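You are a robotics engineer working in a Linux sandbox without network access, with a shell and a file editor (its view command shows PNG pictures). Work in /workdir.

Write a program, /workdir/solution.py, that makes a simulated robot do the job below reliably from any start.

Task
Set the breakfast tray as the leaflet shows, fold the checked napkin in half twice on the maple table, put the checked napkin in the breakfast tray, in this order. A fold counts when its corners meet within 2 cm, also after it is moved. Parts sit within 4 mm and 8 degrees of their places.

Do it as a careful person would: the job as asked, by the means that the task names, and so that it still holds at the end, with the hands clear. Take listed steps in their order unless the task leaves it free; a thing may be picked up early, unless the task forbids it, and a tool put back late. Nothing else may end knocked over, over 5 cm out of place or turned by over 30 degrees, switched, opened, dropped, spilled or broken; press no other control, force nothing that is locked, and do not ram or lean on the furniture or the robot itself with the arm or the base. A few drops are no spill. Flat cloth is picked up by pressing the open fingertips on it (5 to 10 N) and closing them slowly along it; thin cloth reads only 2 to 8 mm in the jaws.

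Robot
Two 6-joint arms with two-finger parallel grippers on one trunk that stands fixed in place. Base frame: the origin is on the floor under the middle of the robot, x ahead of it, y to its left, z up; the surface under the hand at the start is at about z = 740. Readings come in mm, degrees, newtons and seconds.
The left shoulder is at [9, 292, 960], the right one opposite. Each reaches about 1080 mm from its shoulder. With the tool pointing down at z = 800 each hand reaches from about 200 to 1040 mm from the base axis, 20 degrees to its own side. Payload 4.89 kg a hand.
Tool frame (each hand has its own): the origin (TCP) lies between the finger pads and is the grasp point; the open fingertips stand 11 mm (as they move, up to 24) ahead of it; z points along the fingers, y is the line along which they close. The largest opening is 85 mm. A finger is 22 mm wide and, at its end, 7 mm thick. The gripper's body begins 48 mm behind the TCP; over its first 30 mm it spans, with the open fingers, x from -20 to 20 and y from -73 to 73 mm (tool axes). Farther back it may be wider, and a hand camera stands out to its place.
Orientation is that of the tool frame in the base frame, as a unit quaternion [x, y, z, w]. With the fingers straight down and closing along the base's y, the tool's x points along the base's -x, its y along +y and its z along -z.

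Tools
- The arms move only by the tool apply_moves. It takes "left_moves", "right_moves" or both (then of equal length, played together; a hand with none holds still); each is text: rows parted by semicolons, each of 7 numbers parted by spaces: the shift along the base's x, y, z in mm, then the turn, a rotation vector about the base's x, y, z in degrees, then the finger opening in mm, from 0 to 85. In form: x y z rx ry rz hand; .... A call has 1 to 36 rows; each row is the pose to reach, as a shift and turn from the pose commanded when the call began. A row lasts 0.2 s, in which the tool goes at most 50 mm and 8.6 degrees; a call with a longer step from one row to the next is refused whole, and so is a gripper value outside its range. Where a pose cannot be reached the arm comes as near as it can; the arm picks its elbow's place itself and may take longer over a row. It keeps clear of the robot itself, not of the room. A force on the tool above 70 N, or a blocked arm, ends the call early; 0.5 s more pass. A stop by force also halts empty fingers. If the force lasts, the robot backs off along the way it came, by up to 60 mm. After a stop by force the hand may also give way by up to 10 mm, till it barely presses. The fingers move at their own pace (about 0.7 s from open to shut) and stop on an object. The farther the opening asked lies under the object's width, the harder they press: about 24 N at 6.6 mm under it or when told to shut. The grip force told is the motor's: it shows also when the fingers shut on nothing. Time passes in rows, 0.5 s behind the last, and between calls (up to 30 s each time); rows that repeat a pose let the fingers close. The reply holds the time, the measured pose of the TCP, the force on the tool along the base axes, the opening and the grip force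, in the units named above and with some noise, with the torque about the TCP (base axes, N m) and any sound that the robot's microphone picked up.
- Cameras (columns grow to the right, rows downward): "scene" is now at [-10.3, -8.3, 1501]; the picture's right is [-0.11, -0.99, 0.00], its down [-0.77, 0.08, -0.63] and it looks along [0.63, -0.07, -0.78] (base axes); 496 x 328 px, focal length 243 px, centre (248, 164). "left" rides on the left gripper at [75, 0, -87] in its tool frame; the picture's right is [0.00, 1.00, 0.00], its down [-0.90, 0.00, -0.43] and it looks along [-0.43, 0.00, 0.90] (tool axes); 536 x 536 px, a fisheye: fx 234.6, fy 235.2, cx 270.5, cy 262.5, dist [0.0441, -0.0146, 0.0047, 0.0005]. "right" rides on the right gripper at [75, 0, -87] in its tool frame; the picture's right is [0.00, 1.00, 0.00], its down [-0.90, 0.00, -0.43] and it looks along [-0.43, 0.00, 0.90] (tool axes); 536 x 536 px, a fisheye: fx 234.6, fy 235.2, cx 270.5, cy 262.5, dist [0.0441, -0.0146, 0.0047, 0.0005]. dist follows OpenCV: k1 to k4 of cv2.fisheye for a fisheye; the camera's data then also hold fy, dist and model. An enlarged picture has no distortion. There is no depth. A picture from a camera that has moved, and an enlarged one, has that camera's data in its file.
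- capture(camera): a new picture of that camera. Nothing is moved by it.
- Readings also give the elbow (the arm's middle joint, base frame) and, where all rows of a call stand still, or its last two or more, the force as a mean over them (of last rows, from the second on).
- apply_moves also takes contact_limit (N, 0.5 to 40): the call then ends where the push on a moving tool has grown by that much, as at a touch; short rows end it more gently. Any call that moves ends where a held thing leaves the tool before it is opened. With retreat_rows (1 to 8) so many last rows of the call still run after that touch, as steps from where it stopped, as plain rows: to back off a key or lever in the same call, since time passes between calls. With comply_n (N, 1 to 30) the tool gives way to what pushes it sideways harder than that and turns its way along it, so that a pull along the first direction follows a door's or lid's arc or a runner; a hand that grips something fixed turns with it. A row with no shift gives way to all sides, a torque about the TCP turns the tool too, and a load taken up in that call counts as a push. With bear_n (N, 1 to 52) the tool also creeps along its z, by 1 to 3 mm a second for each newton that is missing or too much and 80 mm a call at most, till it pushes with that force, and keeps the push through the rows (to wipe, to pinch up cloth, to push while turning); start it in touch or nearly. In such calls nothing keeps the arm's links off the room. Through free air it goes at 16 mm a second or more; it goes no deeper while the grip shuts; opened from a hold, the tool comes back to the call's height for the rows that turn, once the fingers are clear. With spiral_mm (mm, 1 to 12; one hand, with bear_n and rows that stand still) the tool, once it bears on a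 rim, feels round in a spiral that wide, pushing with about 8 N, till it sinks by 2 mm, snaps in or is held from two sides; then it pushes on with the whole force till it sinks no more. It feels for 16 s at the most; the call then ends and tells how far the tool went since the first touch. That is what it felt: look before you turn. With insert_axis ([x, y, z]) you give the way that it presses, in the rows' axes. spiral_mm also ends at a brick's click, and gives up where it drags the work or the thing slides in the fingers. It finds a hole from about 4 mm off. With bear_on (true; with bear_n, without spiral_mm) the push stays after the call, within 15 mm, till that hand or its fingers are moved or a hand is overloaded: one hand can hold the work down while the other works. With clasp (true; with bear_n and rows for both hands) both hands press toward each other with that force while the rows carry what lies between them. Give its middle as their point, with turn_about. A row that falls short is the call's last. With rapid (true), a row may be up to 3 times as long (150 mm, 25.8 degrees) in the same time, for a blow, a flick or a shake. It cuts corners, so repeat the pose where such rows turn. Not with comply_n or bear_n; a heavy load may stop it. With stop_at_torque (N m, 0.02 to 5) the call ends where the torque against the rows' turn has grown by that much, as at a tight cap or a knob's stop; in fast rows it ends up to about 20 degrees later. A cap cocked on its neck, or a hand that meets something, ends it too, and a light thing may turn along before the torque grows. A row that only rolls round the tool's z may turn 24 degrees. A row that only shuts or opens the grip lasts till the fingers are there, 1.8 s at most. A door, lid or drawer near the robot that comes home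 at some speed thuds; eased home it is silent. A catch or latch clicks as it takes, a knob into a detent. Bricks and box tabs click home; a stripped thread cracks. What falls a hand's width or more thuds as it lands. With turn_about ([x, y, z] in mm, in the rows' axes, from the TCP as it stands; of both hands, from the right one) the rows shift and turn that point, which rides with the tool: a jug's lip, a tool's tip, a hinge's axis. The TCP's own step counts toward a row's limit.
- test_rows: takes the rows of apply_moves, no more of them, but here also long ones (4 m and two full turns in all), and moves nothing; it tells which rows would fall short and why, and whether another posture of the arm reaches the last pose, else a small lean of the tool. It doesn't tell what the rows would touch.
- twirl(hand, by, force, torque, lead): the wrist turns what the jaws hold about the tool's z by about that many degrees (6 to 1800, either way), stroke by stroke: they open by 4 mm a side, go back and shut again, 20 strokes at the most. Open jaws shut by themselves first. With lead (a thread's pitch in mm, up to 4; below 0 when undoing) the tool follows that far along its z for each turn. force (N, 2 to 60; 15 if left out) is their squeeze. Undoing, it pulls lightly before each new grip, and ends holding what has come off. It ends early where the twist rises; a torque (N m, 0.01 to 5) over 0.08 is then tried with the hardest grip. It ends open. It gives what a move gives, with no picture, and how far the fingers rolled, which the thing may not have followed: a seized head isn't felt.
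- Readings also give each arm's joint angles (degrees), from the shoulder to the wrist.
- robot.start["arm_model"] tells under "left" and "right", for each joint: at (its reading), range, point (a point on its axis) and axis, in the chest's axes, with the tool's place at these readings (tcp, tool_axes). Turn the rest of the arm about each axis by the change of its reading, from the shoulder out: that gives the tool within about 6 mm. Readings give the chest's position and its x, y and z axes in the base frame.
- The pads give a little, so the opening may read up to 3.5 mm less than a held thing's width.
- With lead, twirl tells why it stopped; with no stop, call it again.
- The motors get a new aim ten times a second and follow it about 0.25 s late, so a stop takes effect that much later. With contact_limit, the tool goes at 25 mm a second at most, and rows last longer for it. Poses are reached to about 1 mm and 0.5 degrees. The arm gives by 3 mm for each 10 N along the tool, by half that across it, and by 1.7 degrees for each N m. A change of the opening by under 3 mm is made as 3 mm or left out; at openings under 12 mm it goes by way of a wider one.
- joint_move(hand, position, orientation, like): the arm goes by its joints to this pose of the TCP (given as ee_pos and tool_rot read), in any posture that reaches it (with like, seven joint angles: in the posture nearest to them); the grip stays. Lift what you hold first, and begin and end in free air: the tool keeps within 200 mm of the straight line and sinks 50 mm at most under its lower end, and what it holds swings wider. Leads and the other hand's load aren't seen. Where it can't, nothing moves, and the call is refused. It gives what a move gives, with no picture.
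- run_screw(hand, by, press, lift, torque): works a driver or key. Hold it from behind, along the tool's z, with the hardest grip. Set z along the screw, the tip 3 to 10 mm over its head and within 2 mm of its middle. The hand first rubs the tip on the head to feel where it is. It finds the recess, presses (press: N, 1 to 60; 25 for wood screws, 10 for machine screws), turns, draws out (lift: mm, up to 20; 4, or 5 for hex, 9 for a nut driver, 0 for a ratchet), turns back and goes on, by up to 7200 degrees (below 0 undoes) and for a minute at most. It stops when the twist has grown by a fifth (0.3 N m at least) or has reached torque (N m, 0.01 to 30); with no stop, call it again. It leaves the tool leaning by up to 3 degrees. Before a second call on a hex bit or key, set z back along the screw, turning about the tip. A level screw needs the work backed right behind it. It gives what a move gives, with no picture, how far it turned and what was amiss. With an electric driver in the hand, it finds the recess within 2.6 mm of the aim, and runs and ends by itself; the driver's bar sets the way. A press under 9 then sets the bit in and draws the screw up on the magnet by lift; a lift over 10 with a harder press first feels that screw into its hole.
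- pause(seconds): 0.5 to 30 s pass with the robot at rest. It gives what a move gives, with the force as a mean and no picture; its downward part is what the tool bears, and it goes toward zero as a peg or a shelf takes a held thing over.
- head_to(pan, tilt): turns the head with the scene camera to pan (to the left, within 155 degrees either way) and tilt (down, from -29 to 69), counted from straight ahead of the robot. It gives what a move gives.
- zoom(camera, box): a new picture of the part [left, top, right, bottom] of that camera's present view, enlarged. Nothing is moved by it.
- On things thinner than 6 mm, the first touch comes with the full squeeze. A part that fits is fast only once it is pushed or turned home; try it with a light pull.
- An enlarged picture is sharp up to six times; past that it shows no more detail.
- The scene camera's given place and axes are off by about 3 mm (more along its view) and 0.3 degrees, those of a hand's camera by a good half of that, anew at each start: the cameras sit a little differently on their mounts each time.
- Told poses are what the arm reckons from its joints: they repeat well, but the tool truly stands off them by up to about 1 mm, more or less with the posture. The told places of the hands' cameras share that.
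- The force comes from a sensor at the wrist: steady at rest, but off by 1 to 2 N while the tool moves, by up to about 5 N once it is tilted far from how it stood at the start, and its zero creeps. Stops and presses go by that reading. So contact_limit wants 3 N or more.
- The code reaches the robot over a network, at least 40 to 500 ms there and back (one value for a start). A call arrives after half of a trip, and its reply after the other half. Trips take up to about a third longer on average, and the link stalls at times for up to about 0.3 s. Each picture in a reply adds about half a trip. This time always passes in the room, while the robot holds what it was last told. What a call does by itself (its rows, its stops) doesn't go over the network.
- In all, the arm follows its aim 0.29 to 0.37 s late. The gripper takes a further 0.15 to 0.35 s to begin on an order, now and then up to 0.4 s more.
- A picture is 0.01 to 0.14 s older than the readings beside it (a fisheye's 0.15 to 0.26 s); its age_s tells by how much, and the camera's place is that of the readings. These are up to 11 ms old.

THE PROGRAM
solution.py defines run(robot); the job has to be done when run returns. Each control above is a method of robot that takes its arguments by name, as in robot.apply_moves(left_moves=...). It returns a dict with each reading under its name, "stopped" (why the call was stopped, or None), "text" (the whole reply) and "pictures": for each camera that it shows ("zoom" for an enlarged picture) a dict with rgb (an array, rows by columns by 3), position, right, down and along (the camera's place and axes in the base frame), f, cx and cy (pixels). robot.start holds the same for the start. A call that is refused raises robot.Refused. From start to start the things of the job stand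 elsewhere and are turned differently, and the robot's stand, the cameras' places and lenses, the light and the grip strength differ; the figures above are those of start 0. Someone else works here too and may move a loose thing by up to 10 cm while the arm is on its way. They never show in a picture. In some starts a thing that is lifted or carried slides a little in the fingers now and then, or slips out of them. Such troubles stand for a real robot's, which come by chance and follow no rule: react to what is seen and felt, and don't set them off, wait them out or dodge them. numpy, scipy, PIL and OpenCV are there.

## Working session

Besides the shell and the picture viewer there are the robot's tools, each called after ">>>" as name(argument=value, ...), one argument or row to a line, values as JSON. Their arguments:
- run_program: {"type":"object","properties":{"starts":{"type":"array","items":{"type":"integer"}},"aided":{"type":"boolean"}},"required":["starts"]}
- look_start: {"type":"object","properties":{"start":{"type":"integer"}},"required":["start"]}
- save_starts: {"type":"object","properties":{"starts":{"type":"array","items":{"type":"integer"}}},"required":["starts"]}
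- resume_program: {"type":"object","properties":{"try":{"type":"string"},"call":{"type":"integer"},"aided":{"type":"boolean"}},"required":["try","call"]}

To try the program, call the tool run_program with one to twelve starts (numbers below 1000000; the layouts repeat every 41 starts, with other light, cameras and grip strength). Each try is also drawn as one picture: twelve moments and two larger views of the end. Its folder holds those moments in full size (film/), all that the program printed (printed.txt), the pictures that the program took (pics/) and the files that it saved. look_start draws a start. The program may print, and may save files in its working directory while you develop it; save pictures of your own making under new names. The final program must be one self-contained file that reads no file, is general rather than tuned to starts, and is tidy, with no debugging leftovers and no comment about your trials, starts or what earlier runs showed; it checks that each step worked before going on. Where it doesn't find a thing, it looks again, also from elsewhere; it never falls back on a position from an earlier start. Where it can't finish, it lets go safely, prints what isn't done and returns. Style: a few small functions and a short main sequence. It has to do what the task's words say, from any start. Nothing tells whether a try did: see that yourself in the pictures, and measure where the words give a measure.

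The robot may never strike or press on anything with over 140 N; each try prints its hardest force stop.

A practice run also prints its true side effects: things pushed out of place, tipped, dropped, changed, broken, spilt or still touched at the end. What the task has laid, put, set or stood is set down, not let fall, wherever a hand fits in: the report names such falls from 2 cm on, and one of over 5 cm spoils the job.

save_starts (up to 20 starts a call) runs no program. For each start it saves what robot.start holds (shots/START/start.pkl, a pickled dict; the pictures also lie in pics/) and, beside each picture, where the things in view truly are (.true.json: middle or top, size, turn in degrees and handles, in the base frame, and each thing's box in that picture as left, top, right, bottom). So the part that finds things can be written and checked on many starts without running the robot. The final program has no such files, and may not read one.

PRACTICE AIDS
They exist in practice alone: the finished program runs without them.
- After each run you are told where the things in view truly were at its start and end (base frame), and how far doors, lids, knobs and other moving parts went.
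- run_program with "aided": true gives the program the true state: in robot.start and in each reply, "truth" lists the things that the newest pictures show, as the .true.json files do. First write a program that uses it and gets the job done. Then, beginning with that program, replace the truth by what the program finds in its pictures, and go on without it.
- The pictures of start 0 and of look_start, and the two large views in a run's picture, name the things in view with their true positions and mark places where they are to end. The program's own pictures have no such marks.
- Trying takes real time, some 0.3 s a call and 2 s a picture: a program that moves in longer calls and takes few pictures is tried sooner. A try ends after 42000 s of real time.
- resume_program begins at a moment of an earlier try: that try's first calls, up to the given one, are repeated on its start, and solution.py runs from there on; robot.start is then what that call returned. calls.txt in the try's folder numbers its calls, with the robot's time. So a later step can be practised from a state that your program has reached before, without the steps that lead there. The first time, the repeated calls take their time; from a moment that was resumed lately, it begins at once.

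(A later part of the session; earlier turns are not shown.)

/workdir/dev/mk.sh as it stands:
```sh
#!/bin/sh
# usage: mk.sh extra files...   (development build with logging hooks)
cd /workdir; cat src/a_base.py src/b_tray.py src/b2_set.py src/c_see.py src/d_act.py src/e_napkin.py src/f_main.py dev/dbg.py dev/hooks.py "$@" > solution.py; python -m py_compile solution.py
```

```bash
cd /workdir; cat src/d_act.py
```

```text
# ---------------------------------------------------------------- handling the napkin

GAPE = 42.0             # opening at the start of a pinch
REACH = GAPE / 2 + 7    # a pinch is centred this far inside the hem, so both fingertips stand on the cloth
MARGIN = 15.0           # and this far from the corner beside it
SPINE = 8.0             # or this far from a crease, so the fingers take the crease itself
NEAREST = 113.0         # least distance between the two hands
HANG = 300.0            # height from which the napkin hangs free
JUT = 24.0              # how far the folded napkin stands out over the table's edge to be gripped
SCOOP = 50.0            # the fingers come at it there this far turned to their hand's own side
ASIDE = 118.0           # and at least this far from the middle, where the arm has room
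LEANING = 445.0         # a hand can lean back toward the trunk from this far ahead
THIN = 4.6              # a pinch of few layers reads less than this
STACK = 2.6             # four layers, gripped by their faces, read more than this
PRESS = 4.0             # force with which fingertips flatten or slide the cloth


@dataclass
class Hold:
    """Two pinches on one border, in the order that has the cloth on the left.

    Each is a place and the border's direction there. `corners` holds, in the same order,
    the napkin's corner at each pinch, or None.
    """
    places: tuple
    directions: tuple
    corners: tuple
    merit: float

    @property
    def span(self):
        return dist(*self.places)

    @property
    def turn(self):
        """Heading from the border into the cloth."""
        return float(wrap(bearing(self.places[0] - self.places[1]) - 90, 360))

    @property
    def straight(self):
        """Whether it is at two well seen corners with a straight side between them."""
        chord = unit(self.places[1] - self.places[0])
        return (all(self.corners) and max(corner.flaw for corner in self.corners) < ROUGH
                and self.span > SIDE - 80 and min(way @ chord for way in self.directions) > 0.92)

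    @property
    def promise(self):
        skew = max(abs(wrap(bearing(way) - self.turn - 90, 180)) for way in self.directions)
        flaws = sum(corner.flaw for corner in self.corners if corner)
        return self.merit + 100 * self.straight - 0.2 * abs(self.turn) - skew - flaws

    def feasible(self, cloth, bench):
        return all(bench.free(place, perp(along)) and cloth.covers(place + np.outer((-10, 20), perp(along))).all()
                   for place, along in zip(self.places, self.directions))


def grip_place(corner, along, inward):
    """Where a corner is pinched, by its side `along`."""
    return corner.tip + (MARGIN + 0.7 * max(0.0, corner.flaw - 5)) * along + REACH * inward


def side_hold(a, b, merit):
    """The hold at two corners, each by that of its sides which leads toward the other."""
    sides = [max(((c.first, c.second), (c.second, c.first)), key=lambda side: side[0] @ (other.tip - c.tip))
             for c, other in ((a, b), (b, a))]
    return Hold((grip_place(a, *sides[0]), grip_place(b, *sides[1])), (sides[0][0], -sides[1][0]), (a, b), merit)


def side_holds(cloth):
    """Holds at two neighbouring corners, or, on a napkin that lies well open, at both ends of a long hem."""
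    found = [side_hold(a, b, 300) for a, b in permutations(cloth.corners, 2)
             if (cloth.yellow_hems(a) - cloth.yellow_hems(b)) % 2 and 160 < dist(a.tip, b.tip) < SIDE + 12
             and perp(b.tip - a.tip) @ (cloth.centre - a.tip) > 0]
    for hem in cloth.hems if cloth.openness > 0.53 else ():
        a, b = cloth.rough_corner(hem, 1), cloth.rough_corner(hem, -1)
        if hem.length > 80 and SIDE - 75 < dist(a.tip, b.tip) < SIDE + 12:
            found.append(side_hold(a, b, 225 + hem.length / 4))
    return found


def corner_holds(cloth):
    """Holds at a corner, or else at the end of a hem, and at a place of the outline half a side away."""
    ends = [(corner, way, 200 if corner.flaw < WHOLE else 170) for corner in cloth.corners for way in (1, -1)]
    for hem in cloth.hems if cloth.openness > 0.48 else ():
        ends += [(Corner(tip, first, ROUGH), way, dist(tip, cloth.centre) - 100)
                 for tip, first, way in ((hem.start, hem.along, 1), (hem.end, perp(hem.along), -1)) if hem.length > 135]
    ring, found = cloth.outline, []
    tangents = np.roll(ring, -6, 0) - np.roll(ring, 6, 0)
    for corner, way, merit in ends:
        along, inward = (corner.first, corner.second)[::way]
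        offsets = (ring - corner.tip) @ (along + 1j * inward)
        angles, place = np.angle(offsets, deg=True), grip_place(corner, along, inward)
        for k in np.flatnonzero((-10 < angles) & (angles < 30) & (np.abs(np.abs(offsets) - 145) < 25))[::3]:
            border = unit(tangents[k])
            other = ring[k] + REACH * perp(border)
            if way * border @ along > 0.8 and 108 < dist(place, other) < 150:
                found.append(Hold((place, other)[::way], (way * along, border)[::way], (corner, None)[::way],
                                  merit - 2 * abs(angles[k]) - abs(dist(place, other) - 138) / 2))
    return found


def tips(cloth, bench):
    """Places to lift the napkin by with one hand: how promising each is, and the way into the cloth from it."""
    options = [(dist(c.tip, cloth.centre) + 110 - 4 * c.flaw, c.tip + 45 * c.inward, c.inward) for c in cloth.corners]
    ring = cloth.outline
    for tip, before, after in zip(ring[::3], np.roll(ring, 12, 0)[::3], np.roll(ring, -12, 0)[::3]):
        inward = perp(unit(after - before))
        if cloth.covers(tip + 45 * inward):
            options.append((dist(tip, cloth.centre) + ((before + after) - 2 * tip) @ inward - 50, tip + 30 * inward, inward))
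    return [(promise, spot, inward) for promise, spot, inward in options
            if bench.free(spot, inward) and dist(spot, ARM_BASE['right']) < 890]


def look_down(rig, xy, half=230):
    """Look at a square of the table with the right hand's camera."""
    rig.travel(left=pose(PARK['left'], HIGH, 0, 0, 0, 85), right=pose(xy + (50, 0), TABLE + 1.9 * half, 0, 0, 0, 85))
    return see_cloth(rig.tiles('right', xy, half), xy, half)


def fingers_at(xy, height, yaw, tilt=0.0, lean=0.0):
    """The way point that has the tips of nearly shut fingers at a height above the table."""
    return aim(np.array([*xy, TABLE + height]), TOUCH - TABLE, yaw, tilt, lean=lean)


def abreast(middle, span, height, turn=0.0):
    """Way points for two hands that hold a border, cameras outward. They lean apart where the wrists would meet."""
    tilt = max(0.0, NEAREST + 120 * np.sin(np.radians(turn)) ** 2 - span) / 9
    side = heading(turn + 90) * span / 2
    return {'left': fingers_at(middle + side, height, turn - 90, tilt),
            'right': fingers_at(middle - side, height, turn + 90, tilt)}


def together(steps):
    return {hand: [step[hand] for step in steps] for hand in steps[0]}


def raised(ways, height, grip=KEEP):
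    return {hand: np.r_[way[:2], way[2] + height, way[3:6], grip] for hand, way in ways.items()}


def stroke(rig, hands, start, end, force):
    """Let a push on the table build up, then move the fingers at an even pace.

    The slight rocking keeps the rows at their normal length.
    """
    def row(hand, opening, rock):
        way = rig.pose(hand)
        return pose(z=way[2] + finger_length(opening) - finger_length(start), yaw=way[3] + 0.6 * rock, grip=opening)

    openings = [start, start, *np.linspace(start, end, int(abs(end - start) / 5) + 1)]
    rig.move(bear_n=force, **{hand: [row(hand, gap, k % 2 == 0) for k, gap in enumerate(openings)] for hand in hands})


def pinch(rig, ways, clearance, force):
    """Press open fingertips on the cloth and close them."""
    rig.move(**together([raised(ways, 45, GAPE), raised(ways, clearance)]))
    rig.move(contact_limit=4, **raised(ways, -13))
    stroke(rig, ways, GAPE, 0, force)


def unpinch(rig, hands):
    """Undo a pinch: the fingertips press lightly and draw the ridge flat as they open."""
    rig.move(contact_limit=3, **{hand: pose(z=TOUCH - 8) for hand in hands})
    stroke(rig, hands, 0, GAPE, PRESS)
    rig.move(step=30, **{hand: pose(z=TOUCH + 70) for hand in hands})


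def let_go(rig, hands):
    rig.move(**{hand: pose(grip=GAPE) for hand in hands})
    rig.move(step=30, **{hand: pose(z=TOUCH + 110) for hand in hands})


def holding(rig):
    return [hand for hand in HANDS if rig.grip[hand] < 1 and rig.width(hand) > 0.8]


def grasp(rig, ways, forces=(7, 10)):
    """Pinch, and again more firmly, till every hand feels cloth."""
    missed = ways
    for force in forces:
        pinch(rig, missed, 9, force)
        missed = {hand: way for hand, way in missed.items() if hand not in holding(rig)}
        if not missed:
            return True
        unpinch(rig, missed)
    return False


def trail_out(rig, lane, hand, side):
    """Trail the napkin along the table from the place that one hand holds; it starts on the given side."""
    other = HANDS[hand == 'left']
    start, end = (lane + (130, y * side) for y in (210, -210))
    rig.insist(**{hand: pose(z=TOUCH + 300), other: [pose(z=HIGH, grip=85), pose(PARK[other], HIGH, 0, 0, 0)]})
    rig.insist(**{hand: [fingers_at(start, 350, 0), pose(), fingers_at(end, 10, 0)]})
    unpinch(rig, [hand])


def lift_by_tip(rig, lane, options):
    """Trail the napkin out with the right hand, by the best of some places where the fingers get few layers."""
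    if not options:
        raise Trouble('the napkin lies where the fingers cannot get at it')
    for spare in (1, 0):
        _, spot, inward = max(options, key=lambda option: option[0])
        options = [option for option in options if dist(option[1], spot) > 70]
        yaw = easy_yaw('right', spot, bearing(inward) - 90)
        ways = {'right': fingers_at(spot, 0, yaw)}
        rig.travel(**raised(ways, 150, GAPE))
        pinch(rig, ways, 24, 7)
        if holding(rig) and (rig.width('right') < THIN or not spare or not options):
            return trail_out(rig, lane, 'right', np.sign(inward @ heading(yaw + 90)))
        let_go(rig, ['right'])
        if not options:
            break


def approach(rig, hold):
    """How both hands can stand over a hold, turned its way or the opposite way, and the way points to it."""
    middle = np.mean(hold.places, 0)
    for turn, order in ((hold.turn, (0, 1)), (wrap(hold.turn + 180, 360), (1, 0))):
        ways = abreast(middle, hold.span, 0, turn)
        for hand, k in zip(HANDS, order):
            ways[hand][3] += wrap(bearing(hold.directions[k]) - ways[hand][3], 180)
        steps = [abreast(middle, 340, 220), abreast(middle, 290, 190, turn), raised(ways, 110, GAPE), ways]
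        if abs(turn) < 105 and rig.reaches(**together(steps)):
            return turn, steps
    return None


def lay_sideways(rig, lane, hold, turn):
    """Trail the napkin along the front edge with the held corner in front, so that a whole side comes to lie there.

    Tells where the napkin should be now.
    """
    side = 1 if hold.corners[0] else -1
    final = 85 * side * (1 if turn == hold.turn else -1)
    middle, depth = np.mean(hold.places, 0), lane[0] + 60 + hold.span / 2
    start, end = (np.array([depth, side * y - 40 * np.sign(final)]) for y in (190, -190))
    rig.insist(**together([abreast(middle, hold.span, 250, turn)]
                          + [abreast(middle + k * (start - middle), hold.span, 335, turn + k * (0.8 * final - turn))
                             for k in (0, 0.2, 0.4, 0.6, 0.8, 1, 1, 1)]))
    rig.insist(step=30, **abreast(end, hold.span, 10, final))
    unpinch(rig, holding(rig))
    return end + (55, side * 125)


def hoist(rig, lane, hold, turn):
    """Lift the napkin by a side till it hangs and draw the hands apart till the side is taut; tells their distance."""
    start, end = np.mean(hold.places, 0), lane + (80, 0)
    taut = SIDE - sum(abs((place - corner.tip) @ way) for place, way, corner in zip(hold.places, hold.directions, hold.corners))
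    span = taut if taut < hold.span + 10 else hold.span
    rig.insist(**together([abreast(start + k * (end - start), hold.span + k * (span - hold.span),
                                   130 + k * (HANG - 130), turn * (1 - k)) for k in np.linspace(0, 1, 5)]))
    if span < taut and len(holding(rig)) == 2:
        if rig.move(step=2.5, contact_limit=4, **abreast(end, taut, HANG)):
            return dist(rig.position('left'), rig.position('right')) - 6
    return taut


def draw_on(rig, lane, stance, depth):
    """Draw the lower half of the hanging napkin onto the table over the front edge, which smooths it."""
    rig.insist(**together([stance(lane + (-10, 0), HANG), stance(lane + (-10, 0), 185)]))
    rig.insist(step=28, **together([stance(lane + (x, 0), z) for x, z in ((140, 185), (210, 105), (depth, 105))]))


def lay_down(rig, lane, stance):
    """Leave the held border on the napkin, well behind the one that lies in front."""
    rig.insist(step=30, **together([stance(lane + (x, 0), z) for x, z in ((230, 100), (205, 50), (168, 14))]))
    unpinch(rig, HANDS)


def trailing_corners(rig, middle, length, flaw):
    """The two corners that lie on the table near a place while the opposite border is held; the left one first."""
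    tips = []
    for hand, first_side in (('left', heading(-90)), ('right', heading(0))):
        guess = middle + (0, SIGN[hand] * length / 2)
        cloth = see_cloth([rig.zoom(hand, guess, 90)], guess, 90)
        corner = cloth and cloth.outer_corner(guess, first_side)
        if not corner or corner.flaw > flaw:
            return None
        tips.append(corner.tip)
    return tips if abs(dist(*tips) - length) < flaw + 2 else None


def lay_out(rig, lane, stance, length, depth, flaws):
    """Draw the hanging napkin onto the table, and anew while its lower corners do not lie true; tells where they lie."""
    for attempt, flaw in enumerate(flaws):
        if attempt:
            rig.insist(**together([stance(lane + (x, 0), HANG) for x in (depth - 90, 40)]))
        draw_on(rig, lane, stance, depth)
        if len(holding(rig)) < 2:
            break
        if tips := trailing_corners(rig, lane + (depth - 170, 0), length, flaw):
            return tips
    return None


def fold_over(rig, stance, tips):
    """Bring the held corners down on two lying ones."""
    middle, turn = np.mean(tips, 0), bearing(tips[0] - tips[1]) - 90
    rig.insist(step=20, **together([stance(middle + x * heading(turn), z, turn)
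                                    for x, z in ((120, 95), (60, 55), (REACH - 2, 25), (REACH - 2, 10))]))


def slip_out(rig, hand, outward):
    """Let go of a corner that is held by its faces: the finger on top opens, the other is drawn out from under it."""
    way = rig.pose(hand)
    across = attitude(way).apply([0, 1, 0])
    opened = way[:3] - 7 * across * np.sign(across[:2] @ outward)
    rig.move(**{hand: pose(opened[:2], opened[2], grip=14)})
    rig.move(step=10, **{hand: [pose(opened[:2] + d * outward, opened[2] + z) for d, z in ((0, 0), (18, 3), (30, 22))]})
    rig.move(**{hand: pose(z=way[2] + 100, lean=0)})


def neat(cloth, length, width, slack):
    """The corners of the napkin if it lies as a rectangle of that size."""
    if cloth is None:
        return None
    corners, stray = cloth.box()
    sides = sorted(dist(corners[k].tip, corners[k + 1].tip) for k in range(2))
    return corners if max(abs(sides[1] - length), abs(sides[0] - width), stray) < slack else None


def slide(rig, spot, yaw, goal, turned):
    """Press two fingertips on the folded napkin and slide it, to the front first, where nothing is in the way."""
    ways = {'right': fingers_at(spot, 0, yaw)}
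    rig.travel(**raised(ways, 90, 80))
    rig.move(**raised(ways, 4))
    rig.move(contact_limit=3, **raised(ways, -20))
    bend = (min(spot[0], goal[0] + 40), spot[1])
    rig.move(step=12, bear_n=PRESS, right=[pose(spot), pose(bend), pose(goal, yaw=turned)])
    rig.move(step=30, right=pose(z=TOUCH + 60))


def push_to_edge(rig, hand, edge, corners, jut):
    """Slide the folded napkin till the near corner that a hand is to take juts out, a little aslant so that it droops less.

    Tells where that corner and the one behind it are, and where along x the edge runs.
    """
    side, skew, width, measured = SIGN[hand], -14 * SIGN[hand], None, False
    for _ in range(5):
        inward = max((corner.first for corner in corners), key=lambda way: way[0])
        tips = np.array([corner.tip for corner in corners])
        far, width = tips[np.argmax(tips @ (inward - side * perp(inward)))], width or np.ptp(tips @ inward)
        tip = far - width * inward
        if measured and abs(edge - tip[0] - jut) < 4 and side * tip[1] > ASIDE - 10:
            return tip, far, edge
        goal, ahead = np.array([edge - jut, side * ASIDE]), heading(skew)
        slide(rig, tip + 75 * inward + side * 70 * perp(inward), bearing(inward),
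              goal + 75 * ahead + side * 70 * perp(ahead), skew)
        length = np.ptp(tips @ perp(inward))
        cloth = look_down(rig, goal + 70 * ahead + side * length / 2 * perp(ahead), 60 + length / 2)
        corners = neat(cloth, length, width - 3, 14)
        if not corners:
            break
        edge, measured = see_edge(cloth, edge), True
    return None


def under(hand, xy, height, lean, opening):
    """The way point of a leaning hand that has its lower fingertip at a place."""
    side = SIGN[hand]
    way = pose(xy, TABLE + height, side * (SCOOP - 90), 0, side * lean, opening)
    way[:3] -= attitude(way).apply([0, -side * opening / 2, finger_length(opening)])
    return way


def take_corner(rig, hand, tip, edge, least):
    """Grip a jutting corner by its faces; tells where the fingertips are, if what they hold is thick enough."""
    ahead, spot = heading(SIGN[hand] * SCOOP), np.array([edge - 11.5, tip[1] + SIGN[hand] * 19])
    for lean in (55, 50, 45, 40):
        steps = [under(hand, spot, 110, 0, 75)] + [under(hand, spot - back * ahead, z, lean, 75)
                                                   for back, z in ((20, 50), (42, 10), (42, -30), (14, -34))]
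        if rig.reaches(**{hand: steps}):
            break
    rig.travel(**{hand: steps[:2]})
    rig.move(step=25, **{hand: steps[2:]})
    for _ in range(3):
        rise = [under(hand, spot - (out, 0), z, lean, opening)
                for out, z, opening in [(0, -30, 72), *np.linspace((0, -18, 56), (3, 2, 33), 4)]]
        if not rig.move(contact_limit=4, **{hand: rise}):
            break
        spot = spot - (4, 0)
    spot = spot - (3, 0)
    rig.move(**{hand: [under(hand, spot, 2, lean, opening) for opening in (22, 11, 0)]})
    if rig.width(hand) > least:
        return spot
    rig.move(**{hand: under(hand, spot, 0, lean, 30)})
    rig.move(step=25, **{hand: [under(hand, spot - 45 * ahead, 0, lean, 30), under(hand, spot, 110, 0, 30)]})
    return None


def lay_in_tray(rig, tray):
    """Trail the hanging napkin across the tray's floor, away from the block and the same face up as it lay.

    The hand leans back at the end as far as the arm allows, so the corner is not bent.
    """
    length, floor = SIDE / 2 ** 0.5 - 24, FLOOR - TABLE
    ahead = outward(tray.middle)
    turns = [wrap(tray.yaw + a - ahead + 120, 360) - 120 for a in (45, 135)]
    for lean, turn in product((40, 25, 0), sorted(turns, key=abs)):
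        back = heading(ahead + turn)
        ways = [fingers_at(tray.middle + (share * length - 72) * back, floor + height, ahead + turn + 90, lean=-lean * slant)
                for share, height, slant in ((1.1, HANG, 0), (1.1, length + 15, 0), (0.3, 0.25 * length, 0.8), (0, 9, 1))]
        if rig.reaches(right=ways):
            break
    rig.insist(step=30, right=[*ways[:2], pose(), pose()])
    rig.insist(step=20, right=ways[2:])
    slip_out(rig, 'right', -back)
```

```bash
cd /workdir; cat src/e_napkin.py src/f_main.py dev/e21.py dev/clothlog.py
```

```text
# ---------------------------------------------------------------- the napkin's steps

def find_napkin(rig, xy, half):
    """The whole napkin in one view; it is looked for at a place first, then all over the table."""
    for _ in range(4):
        cloth = look_down(rig, xy, half)
        if cloth and np.abs(cloth.outline - xy).max() < half - 6:
            return cloth
        cloth = cloth or see_cloth(survey(rig), MIDDLE, 700, scale=2.0)
        if cloth:
            xy, half = (cloth.outline.min(0) + cloth.outline.max(0)) / 2, 250
    raise Trouble('the napkin is not to be seen')


def take(rig, steps):
    """Pinch the napkin with both hands and lift it a little; tells whether both hold it."""
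    rig.travel(**together(steps[:-1]))
    if grasp(rig, steps[-1]):
        rig.move(**raised(steps[-1], 130))
    if len(holding(rig)) < 2:
        rig.insist(**raised(steps[-1], 20))
        let_go(rig, HANDS)
    return len(holding(rig)) == 2


def swing(rig, lane, hold, turn, flaw):
    """Lay the napkin out from the side that is held, folded in half if it hangs true; tells whether it was folded."""
    span = hoist(rig, lane, hold, turn)

    def stance(middle, height, turn=0.0):
        return abreast(middle, span, height, turn)

    if len(holding(rig)) == 1:
        hand, = holding(rig)
        trail_out(rig, lane, hand, SIGN[hand] * (1 if turn == hold.turn else -1))
        return False
    if not hold.straight or turn != hold.turn or span < SIDE - 55 or max(c.flaw for c in hold.corners) > flaw:
        draw_on(rig, lane, stance, 230)
    elif tips := lay_out(rig, lane, stance, SIDE, 210, (flaw - 2, flaw)):
        fold_over(rig, stance, tips)
        unpinch(rig, HANDS)
        return True
    lay_down(rig, lane, stance)
    return False


class Spreader:
    """Opens the napkin bit by bit till it can be folded, and changes its ways when they lead nowhere."""

    def __init__(self, rig, bench):
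        self.rig, self.bench, self.dice, self.history = rig, bench, np.random.default_rng(0), []

    def tired_of(self, step, times):
        return self.history[-times:] == [step] * times

    def trail(self, cloth):
        chance = 40 + 70 * self.history[-4:].count('trail')
        options = [(promise + self.dice.uniform(0, chance), *rest) for promise, *rest in tips(cloth, self.bench)]
        self.history.append('trail')
        lift_by_tip(self.rig, self.bench.lane, options)

    def choose(self, cloth):
        """The most promising hold that both hands can reach, and how they get to it."""
        options = []
        if self.bench.tray.depth(cloth.centre) < 0 and cloth.openness > 0.3 and not self.tired_of('miss', 3):
            options += [] if self.tired_of('swing', 4) else side_holds(cloth)
            options += [] if self.tired_of('lay', 4) else corner_holds(cloth)
        options = [hold for hold in options if hold.feasible(cloth, self.bench)]
        chance = 150 if self.tired_of('miss', 1) else 10
        options.sort(key=lambda hold: -hold.promise - self.dice.uniform(0, chance))
        while options:
            hold = options[0]
            if way_in := approach(self.rig, hold):
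                return hold, *way_in
            options = [other for other in options if dist(other.places, hold.places) > 40]
        return None

    def step(self, cloth):
        """Handle the napkin once; tells whether that folded it, and where it should be now."""
        rig, lane, choice = self.rig, self.bench.lane, self.choose(cloth)
        if choice is None:
            self.trail(cloth)
            return False, lane + (130, 0)
        hold, turn, steps = choice
        if not take(rig, steps):
            self.history.append('miss')
            return False, cloth.centre
        if not all(hold.corners):
            self.history.append('lay')
            return False, lay_sideways(rig, lane, hold, turn)
        self.history.append('swing')
        return swing(rig, lane, hold, turn, min(10 + self.history.count('swing'), 15)), lane + (130, 0)


def clear_heap(rig, bench, spreader, pictures):
    """Trail the crumpled napkin to the front of the table, where it is out of the way of the parts."""
    heap = see_cloth(pictures, MIDDLE, 700, scale=2.0)
    view = heap.centre if heap else MIDDLE, 150
    for _ in range(5):
        cloth = find_napkin(rig, *view)
        if cloth.centre[0] < bench.front[0] + 200:
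            bench.front[0] = see_edge(cloth, bench.front[0])
            return
        spreader.trail(cloth)
        view = bench.lane + (130, 0), 250
    raise Trouble('the napkin cannot be drawn out')


def draw_aside(rig, edge, corners):
    """Slide the once folded napkin along the front edge to where the left hand can take its right end."""
    centre = np.mean([corner.tip for corner in corners], 0)
    shift = np.array([min(0.0, edge + 125 - centre[0]), ASIDE + SIDE / 2 - centre[1]])
    along = max((corner.first for corner in corners), key=lambda way: way[1])
    if shift[1] < 30:
        return corners
    slide(rig, centre + 90 * along, bearing(along) - 90, centre + shift + (0, 90), 0)
    return neat(look_down(rig, centre + shift, 190), SIDE, SIDE / 2, 14)


def take_end(rig, tip, far, edge):
    """Take the end of the once folded napkin: the open corners by their faces, the crease in a pinch.

    Tells the places of the two grips, if both hold.
    """
    rig.travel(right=pose((edge + 200, -200), TOUCH + HANG, 90))
    near = take_corner(rig, 'left', tip, edge, 0.8)
    if near is None:
        return None
    inward = unit(far - tip)
    crease, yaw = far - SPINE * inward + REACH * perp(inward), bearing(inward) + 180
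    ways = {'right': fingers_at(crease, 0, yaw)}
    rig.travel(right=[fingers_at(crease + (60, 0), 220, yaw), raised(ways, 110, GAPE)['right']])
    if grasp(rig, ways, (7, 10, 10)):
        return near, crease
    slip_out(rig, 'left', -heading(SCOOP))
    return None


def fold_again(rig, bench, corners):
    """Make the second fold, in the gap between the trays; tells whether it was made, and where the napkin should be."""
    corners = draw_aside(rig, bench.front[0], corners)
    jutting = corners and push_to_edge(rig, 'left', bench.front[0], corners, JUT)
    grips = jutting and take_end(rig, *jutting)
    if not grips:
        return False, np.array([bench.front[0] + 90, ASIDE + SIDE / 2])
    tip, far, edge = jutting
    inward, width = unit(far - tip), dist(far, tip)
    margin, reach = (grips[0] - tip) @ inward, (grips[0] - tip) @ perp(inward)

    def stance(middle, height, turn=0.0):
        side, aloft = heading(turn + 90), np.clip((height - 25) / 75, 0, 1)
        left = middle + (width / 2 - margin) * side + (reach + 4 - REACH + 14 * aloft) * heading(turn)
        return {'left': fingers_at(left, height + 1 + (42 - reach) * aloft, turn - 90, 25, 45 * (1 - aloft)),
                'right': fingers_at(middle - (width / 2 - SPINE) * side, height, turn + 90,
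                                    12 * abs(np.sin(np.radians(turn))))}

    lane, depth = np.array([edge, bench.front[1] - 25]), max(225, LEANING + 160 - edge)
    start, end, turn = np.mean(grips, 0) + (50, 20), lane + (80, 0), bearing(inward) + 90
    rig.insist(step=30, **together([stance(start + k * (end - start), 130 + k * (HANG - 130), turn * (1 - k))
                                    for k in np.linspace(0, 1, 5)]))
    corner, crease = (lay_out(rig, lane, stance, width, depth, (16, 19, 22))
                      or [lane + (depth - 178, y) for y in (width / 2, -width / 2)])
    fold_over(rig, stance, [crease + d * unit(corner - crease) for d in (width - 3, -3)])
    unpinch(rig, ['right'])
    slip_out(rig, 'left', -heading(rig.pose('left')[3] + 90))
    return True, lane + (depth - 105, 0)


def stow(rig, bench, corners, attempt):
    """Carry the twice folded napkin to the tray by its open corner; tells where the napkin should be now."""
    centre = np.mean([corner.tip for corner in corners], 0)
    if bench.tray.depth(centre) > 0:
        slide(rig, centre, outward(centre), bench.tray.middle, outward(centre))
        return bench.tray.middle
    jutting = push_to_edge(rig, 'right', bench.front[0], corners, JUT + 3 + 5 * min(attempt, 2))
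    spot = take_corner(rig, 'right', jutting[0], jutting[2], STACK if attempt < 3 else 0.8) if jutting else None
    if spot is None:
        return np.array([bench.front[0] + 70, -ASIDE - SIDE / 4])
    ahead = heading(-SCOOP)
    rig.insist(step=25, right=[under('right', spot + 25 * ahead, 70, 35, 0),
                               fingers_at(spot + 110 * ahead, 200, 90 - SCOOP), pose(z=TOUCH + HANG)])
    lay_in_tray(rig, bench.tray)
    return bench.tray.middle


def in_tray(rig, bench, corners):
    find_tray_again(rig, bench)
    return min(bench.tray.depth(corner.tip) for corner in corners) > 0


def fold_and_stow(rig, bench, spreader):
    """Go on from whatever state the napkin is seen in, till it lies in the tray, folded twice."""
    folds, place, attempt = 0, bench.lane + (130, 0), 0
    for _ in range(60):
        cloth, before = find_napkin(rig, place, (250, 210, 150)[folds]), folds
        corners = folds and attempt < 6 and neat(cloth, SIDE / folds + folds, SIDE / 2, 11)
        if not corners:
            folded, place = spreader.step(cloth)
            folds, before = int(folded), None
        elif folds == 1:
            folded, place = fold_again(rig, bench, corners)
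            folds += folded
        elif in_tray(rig, bench, corners):
            return
        else:
            place = stow(rig, bench, corners, attempt)
        attempt = attempt + 1 if folds == before else 0
    raise Trouble('the napkin is not folded twice and laid in the tray')


# ---------------------------------------------------------------- the job

def let_go_safely(rig):
    """Lower what the hands still hold till it touches, let go of it and draw the hands back."""
    for hand in HANDS:
        if rig.width(hand) > rig.grip[hand] + 0.8:
            rig.move(contact_limit=4, **{hand: pose(z=TOUCH)})
            rig.move(**{hand: pose(grip=rig.width(hand) + 25)})
    park(rig)


def run(robot):
    rig, steps = Rig(robot), ['set the breakfast tray', 'fold the napkin twice', 'put the napkin in the tray']
    try:
        bench, pictures = find_bench(rig)
        spreader = Spreader(rig, bench)
        clear_heap(rig, bench, spreader, pictures)
        set_tray(rig, bench)
        steps.pop(0)
        fold_and_stow(rig, bench, spreader)
        park(rig)
    except (Trouble, robot.Refused) as trouble:
        let_go_safely(rig)
        print(f'Stopped, as {trouble}. Not done: {", ".join(steps)}.')
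def run(robot):
    import traceback
    rig = Rig(Spy(robot)); RIG.append(rig)
    def failed(e): print('\nEND', traceback.format_exc()[-900:] if not isinstance(e, (Trouble, Enough)) else repr(e)); let_go_safely(rig)
    try:
        bench, pictures = find_bench(rig); spreader = Spreader(rig, bench)
        clear_heap(rig, bench, spreader, pictures)
        try: set_tray(rig, bench)
        except Exception as e: failed(e)
        print('\nTRAY t', rig.reply['time_s'], 'real', round(time.time() - T0), end=''); LIMIT[0] = rig.reply['time_s'] + 380
        fold_and_stow(rig, bench, spreader); park(rig); print('\nDONE', end='')
    except Exception as e: failed(e)
    print(' t', rig.reply['time_s'], 'real', round(time.time() - T0))
def rel(origin): return str((np.array(TRUTH['checked napkin']['own_corners']) - [*origin, 740]).round().astype(int).tolist()).replace(' ', '')
def widths(rig): return [rig.width(h) for h in HANDS]
def truth(rig, tag, xy, z=760, camera='scene'):
    rig.zoom(camera, xy, 120 if camera == 'scene' else 70, z); N = note(rig, tag); C = np.array(N['own_corners'])
    print(f'\n {tag} t {rig.reply["time_s"]:.0f} w', widths(rig), gaps(N), rel(C.mean(0)[:2]), 'at', C.mean(0)[:2].round(), end='')
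def _look(r, rig, xy, half=230):
    stage(rig, 'look' if half > 220 else 'check')
    if r: 
        C, stray = r.box(); print(f' a {r.openness:.2f} box', [round(dist(C[k].tip, C[k - 1].tip)) for k in range(2)], f'stray {stray:.0f}', end='')
        if stray < 20: print('', rel(np.mean(TRUTH['checked napkin']['own_corners'], 0)[:2]), end='')
    if rig.reply['time_s'] > LIMIT[0]: raise Enough
LIMIT = [1e9]
spy('look_down', _look)
spy('pinch', lambda r, rig, ways, *a: print(' pinch', [rig.width(h) for h in ways], end=''))
def _hold(hold, turn): return f' hold {hold.span:.0f} p{hold.promise:.0f} flaws {[c and round(c.flaw) for c in hold.corners]} turn {hold.turn:.0f}/{turn:.0f}'
spy('hoist', lambda r, rig, lane, hold, turn: print(_hold(hold, turn), f'>{r:.0f} w', widths(rig), end=''))
spy('lay_sideways', lambda r, rig, lane, hold, turn: print(_hold(hold, turn), 'LAY', end=''))
spy('trail_out', lambda r, rig, lane, hand, side: print(' trail', hand, end=''))
spy('unpinch', lambda *a: None, lambda rig, hands: print(' un', [rig.width(h) for h in hands], end=''))
spy('trailing_corners', lambda r, rig, middle, span, flaw: (stage(rig, 'half'), print(' w', widths(rig), 'seen', r and [(c - middle).round().tolist() for c in r], 'true', rel(middle), end='')))
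def tip_of(rig, hand): return rig.position(hand) + rig.rotation(hand).apply([0, 0, 24.5])
def at_tips(rig, hand, tag):
    t = tip_of(rig, hand); rig.zoom(hand, t[:2], 60, t[2]); N = note(rig, tag, hand=hand); print(f'\n {tag} t {rig.reply["time_s"]:.0f} w', widths(rig), gaps(N), rel(t[:2]), f'tip z {t[2] - 740:.0f} lean {rig.pose(hand)[4:6].round()}', end='')
spy('fold_over', lambda r, rig, *a: at_tips(rig, 'left', 'held'))
def after_slip(r, rig, hand, outward): rig.zoom(hand, SLIP[0][:2], 60, 750); N = note(rig, 'slipped', hand=hand); print('\n slipped', gaps(N), rel(SLIP.pop()[:2]), 'out', outward.round(2), end='')
SLIP = []
spy('slip_out', after_slip, lambda rig, hand, outward: (SLIP.append(tip_of(rig, hand)), at_tips(rig, hand, 'slip')))
spy('push_to_edge', lambda r, *a: r and print(' tip', r[0].round(), f'edge {r[2] - TRUTH["maple table_top"]["top"][0] + 400:.0f}', rel(r[0]), end=''))
spy('take_corner', lambda r, rig, hand, tip, edge, least: at_tips(rig, hand, 'scooped' if r is not None else 'NOT scooped'))
spy('fold_and_stow', lambda r, rig, bench, *a, **k: print(' STOWED off', ((np.array(TRUTH['checked napkin']['centre'][:2]) - bench.tray.middle) @ np.array([heading(bench.tray.yaw), heading(bench.tray.yaw + 90)]).T).round(), end=''))
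class Enough(Exception): pass
```

```bash
cd /workdir; sh dev/mk.sh dev/traylog.py dev/clothlog.py dev/e21.py; python dev/dry.py 0 | tail -5
```

```text
half v9 call 104 t 162 real 6 open 0.2 top 66 [0, 0, 0, 0, 0, 0] w [np.float64(4.0), np.float64(4.0)] seen [[-9.0, 71.0], [-9.0, -72.0]] true [[-68,0,1],[-68,0,1],[-68,0,1],[-68,0,1]]
 held t 165 w [np.float64(4.0), np.float64(4.0)] [0, 0, 0, 0, 0, 0] [[-82,-66,1],[-82,-66,1],[-82,-66,1],[-82,-66,1]] tip z 11 lean [25. 45.] un [np.float64(4.0)]
 slip t 170 w [np.float64(4.0), np.float64(46.0)] [0, 0, 0, 0, 0, 0] [[-82,-66,1],[-82,-66,1],[-82,-66,1],[-82,-66,1]] tip z 11 lean [25. 45.]
 slipped [0, 0, 0, 0, 0, 0] [[-82,-66,1],[-82,-66,1],[-82,-66,1],[-82,-66,1]] out [-1.  0.]
 scooped t 182 w [np.float64(18.0), np.float64(4.0)] [0, 0, 0, 0, 0, 
```

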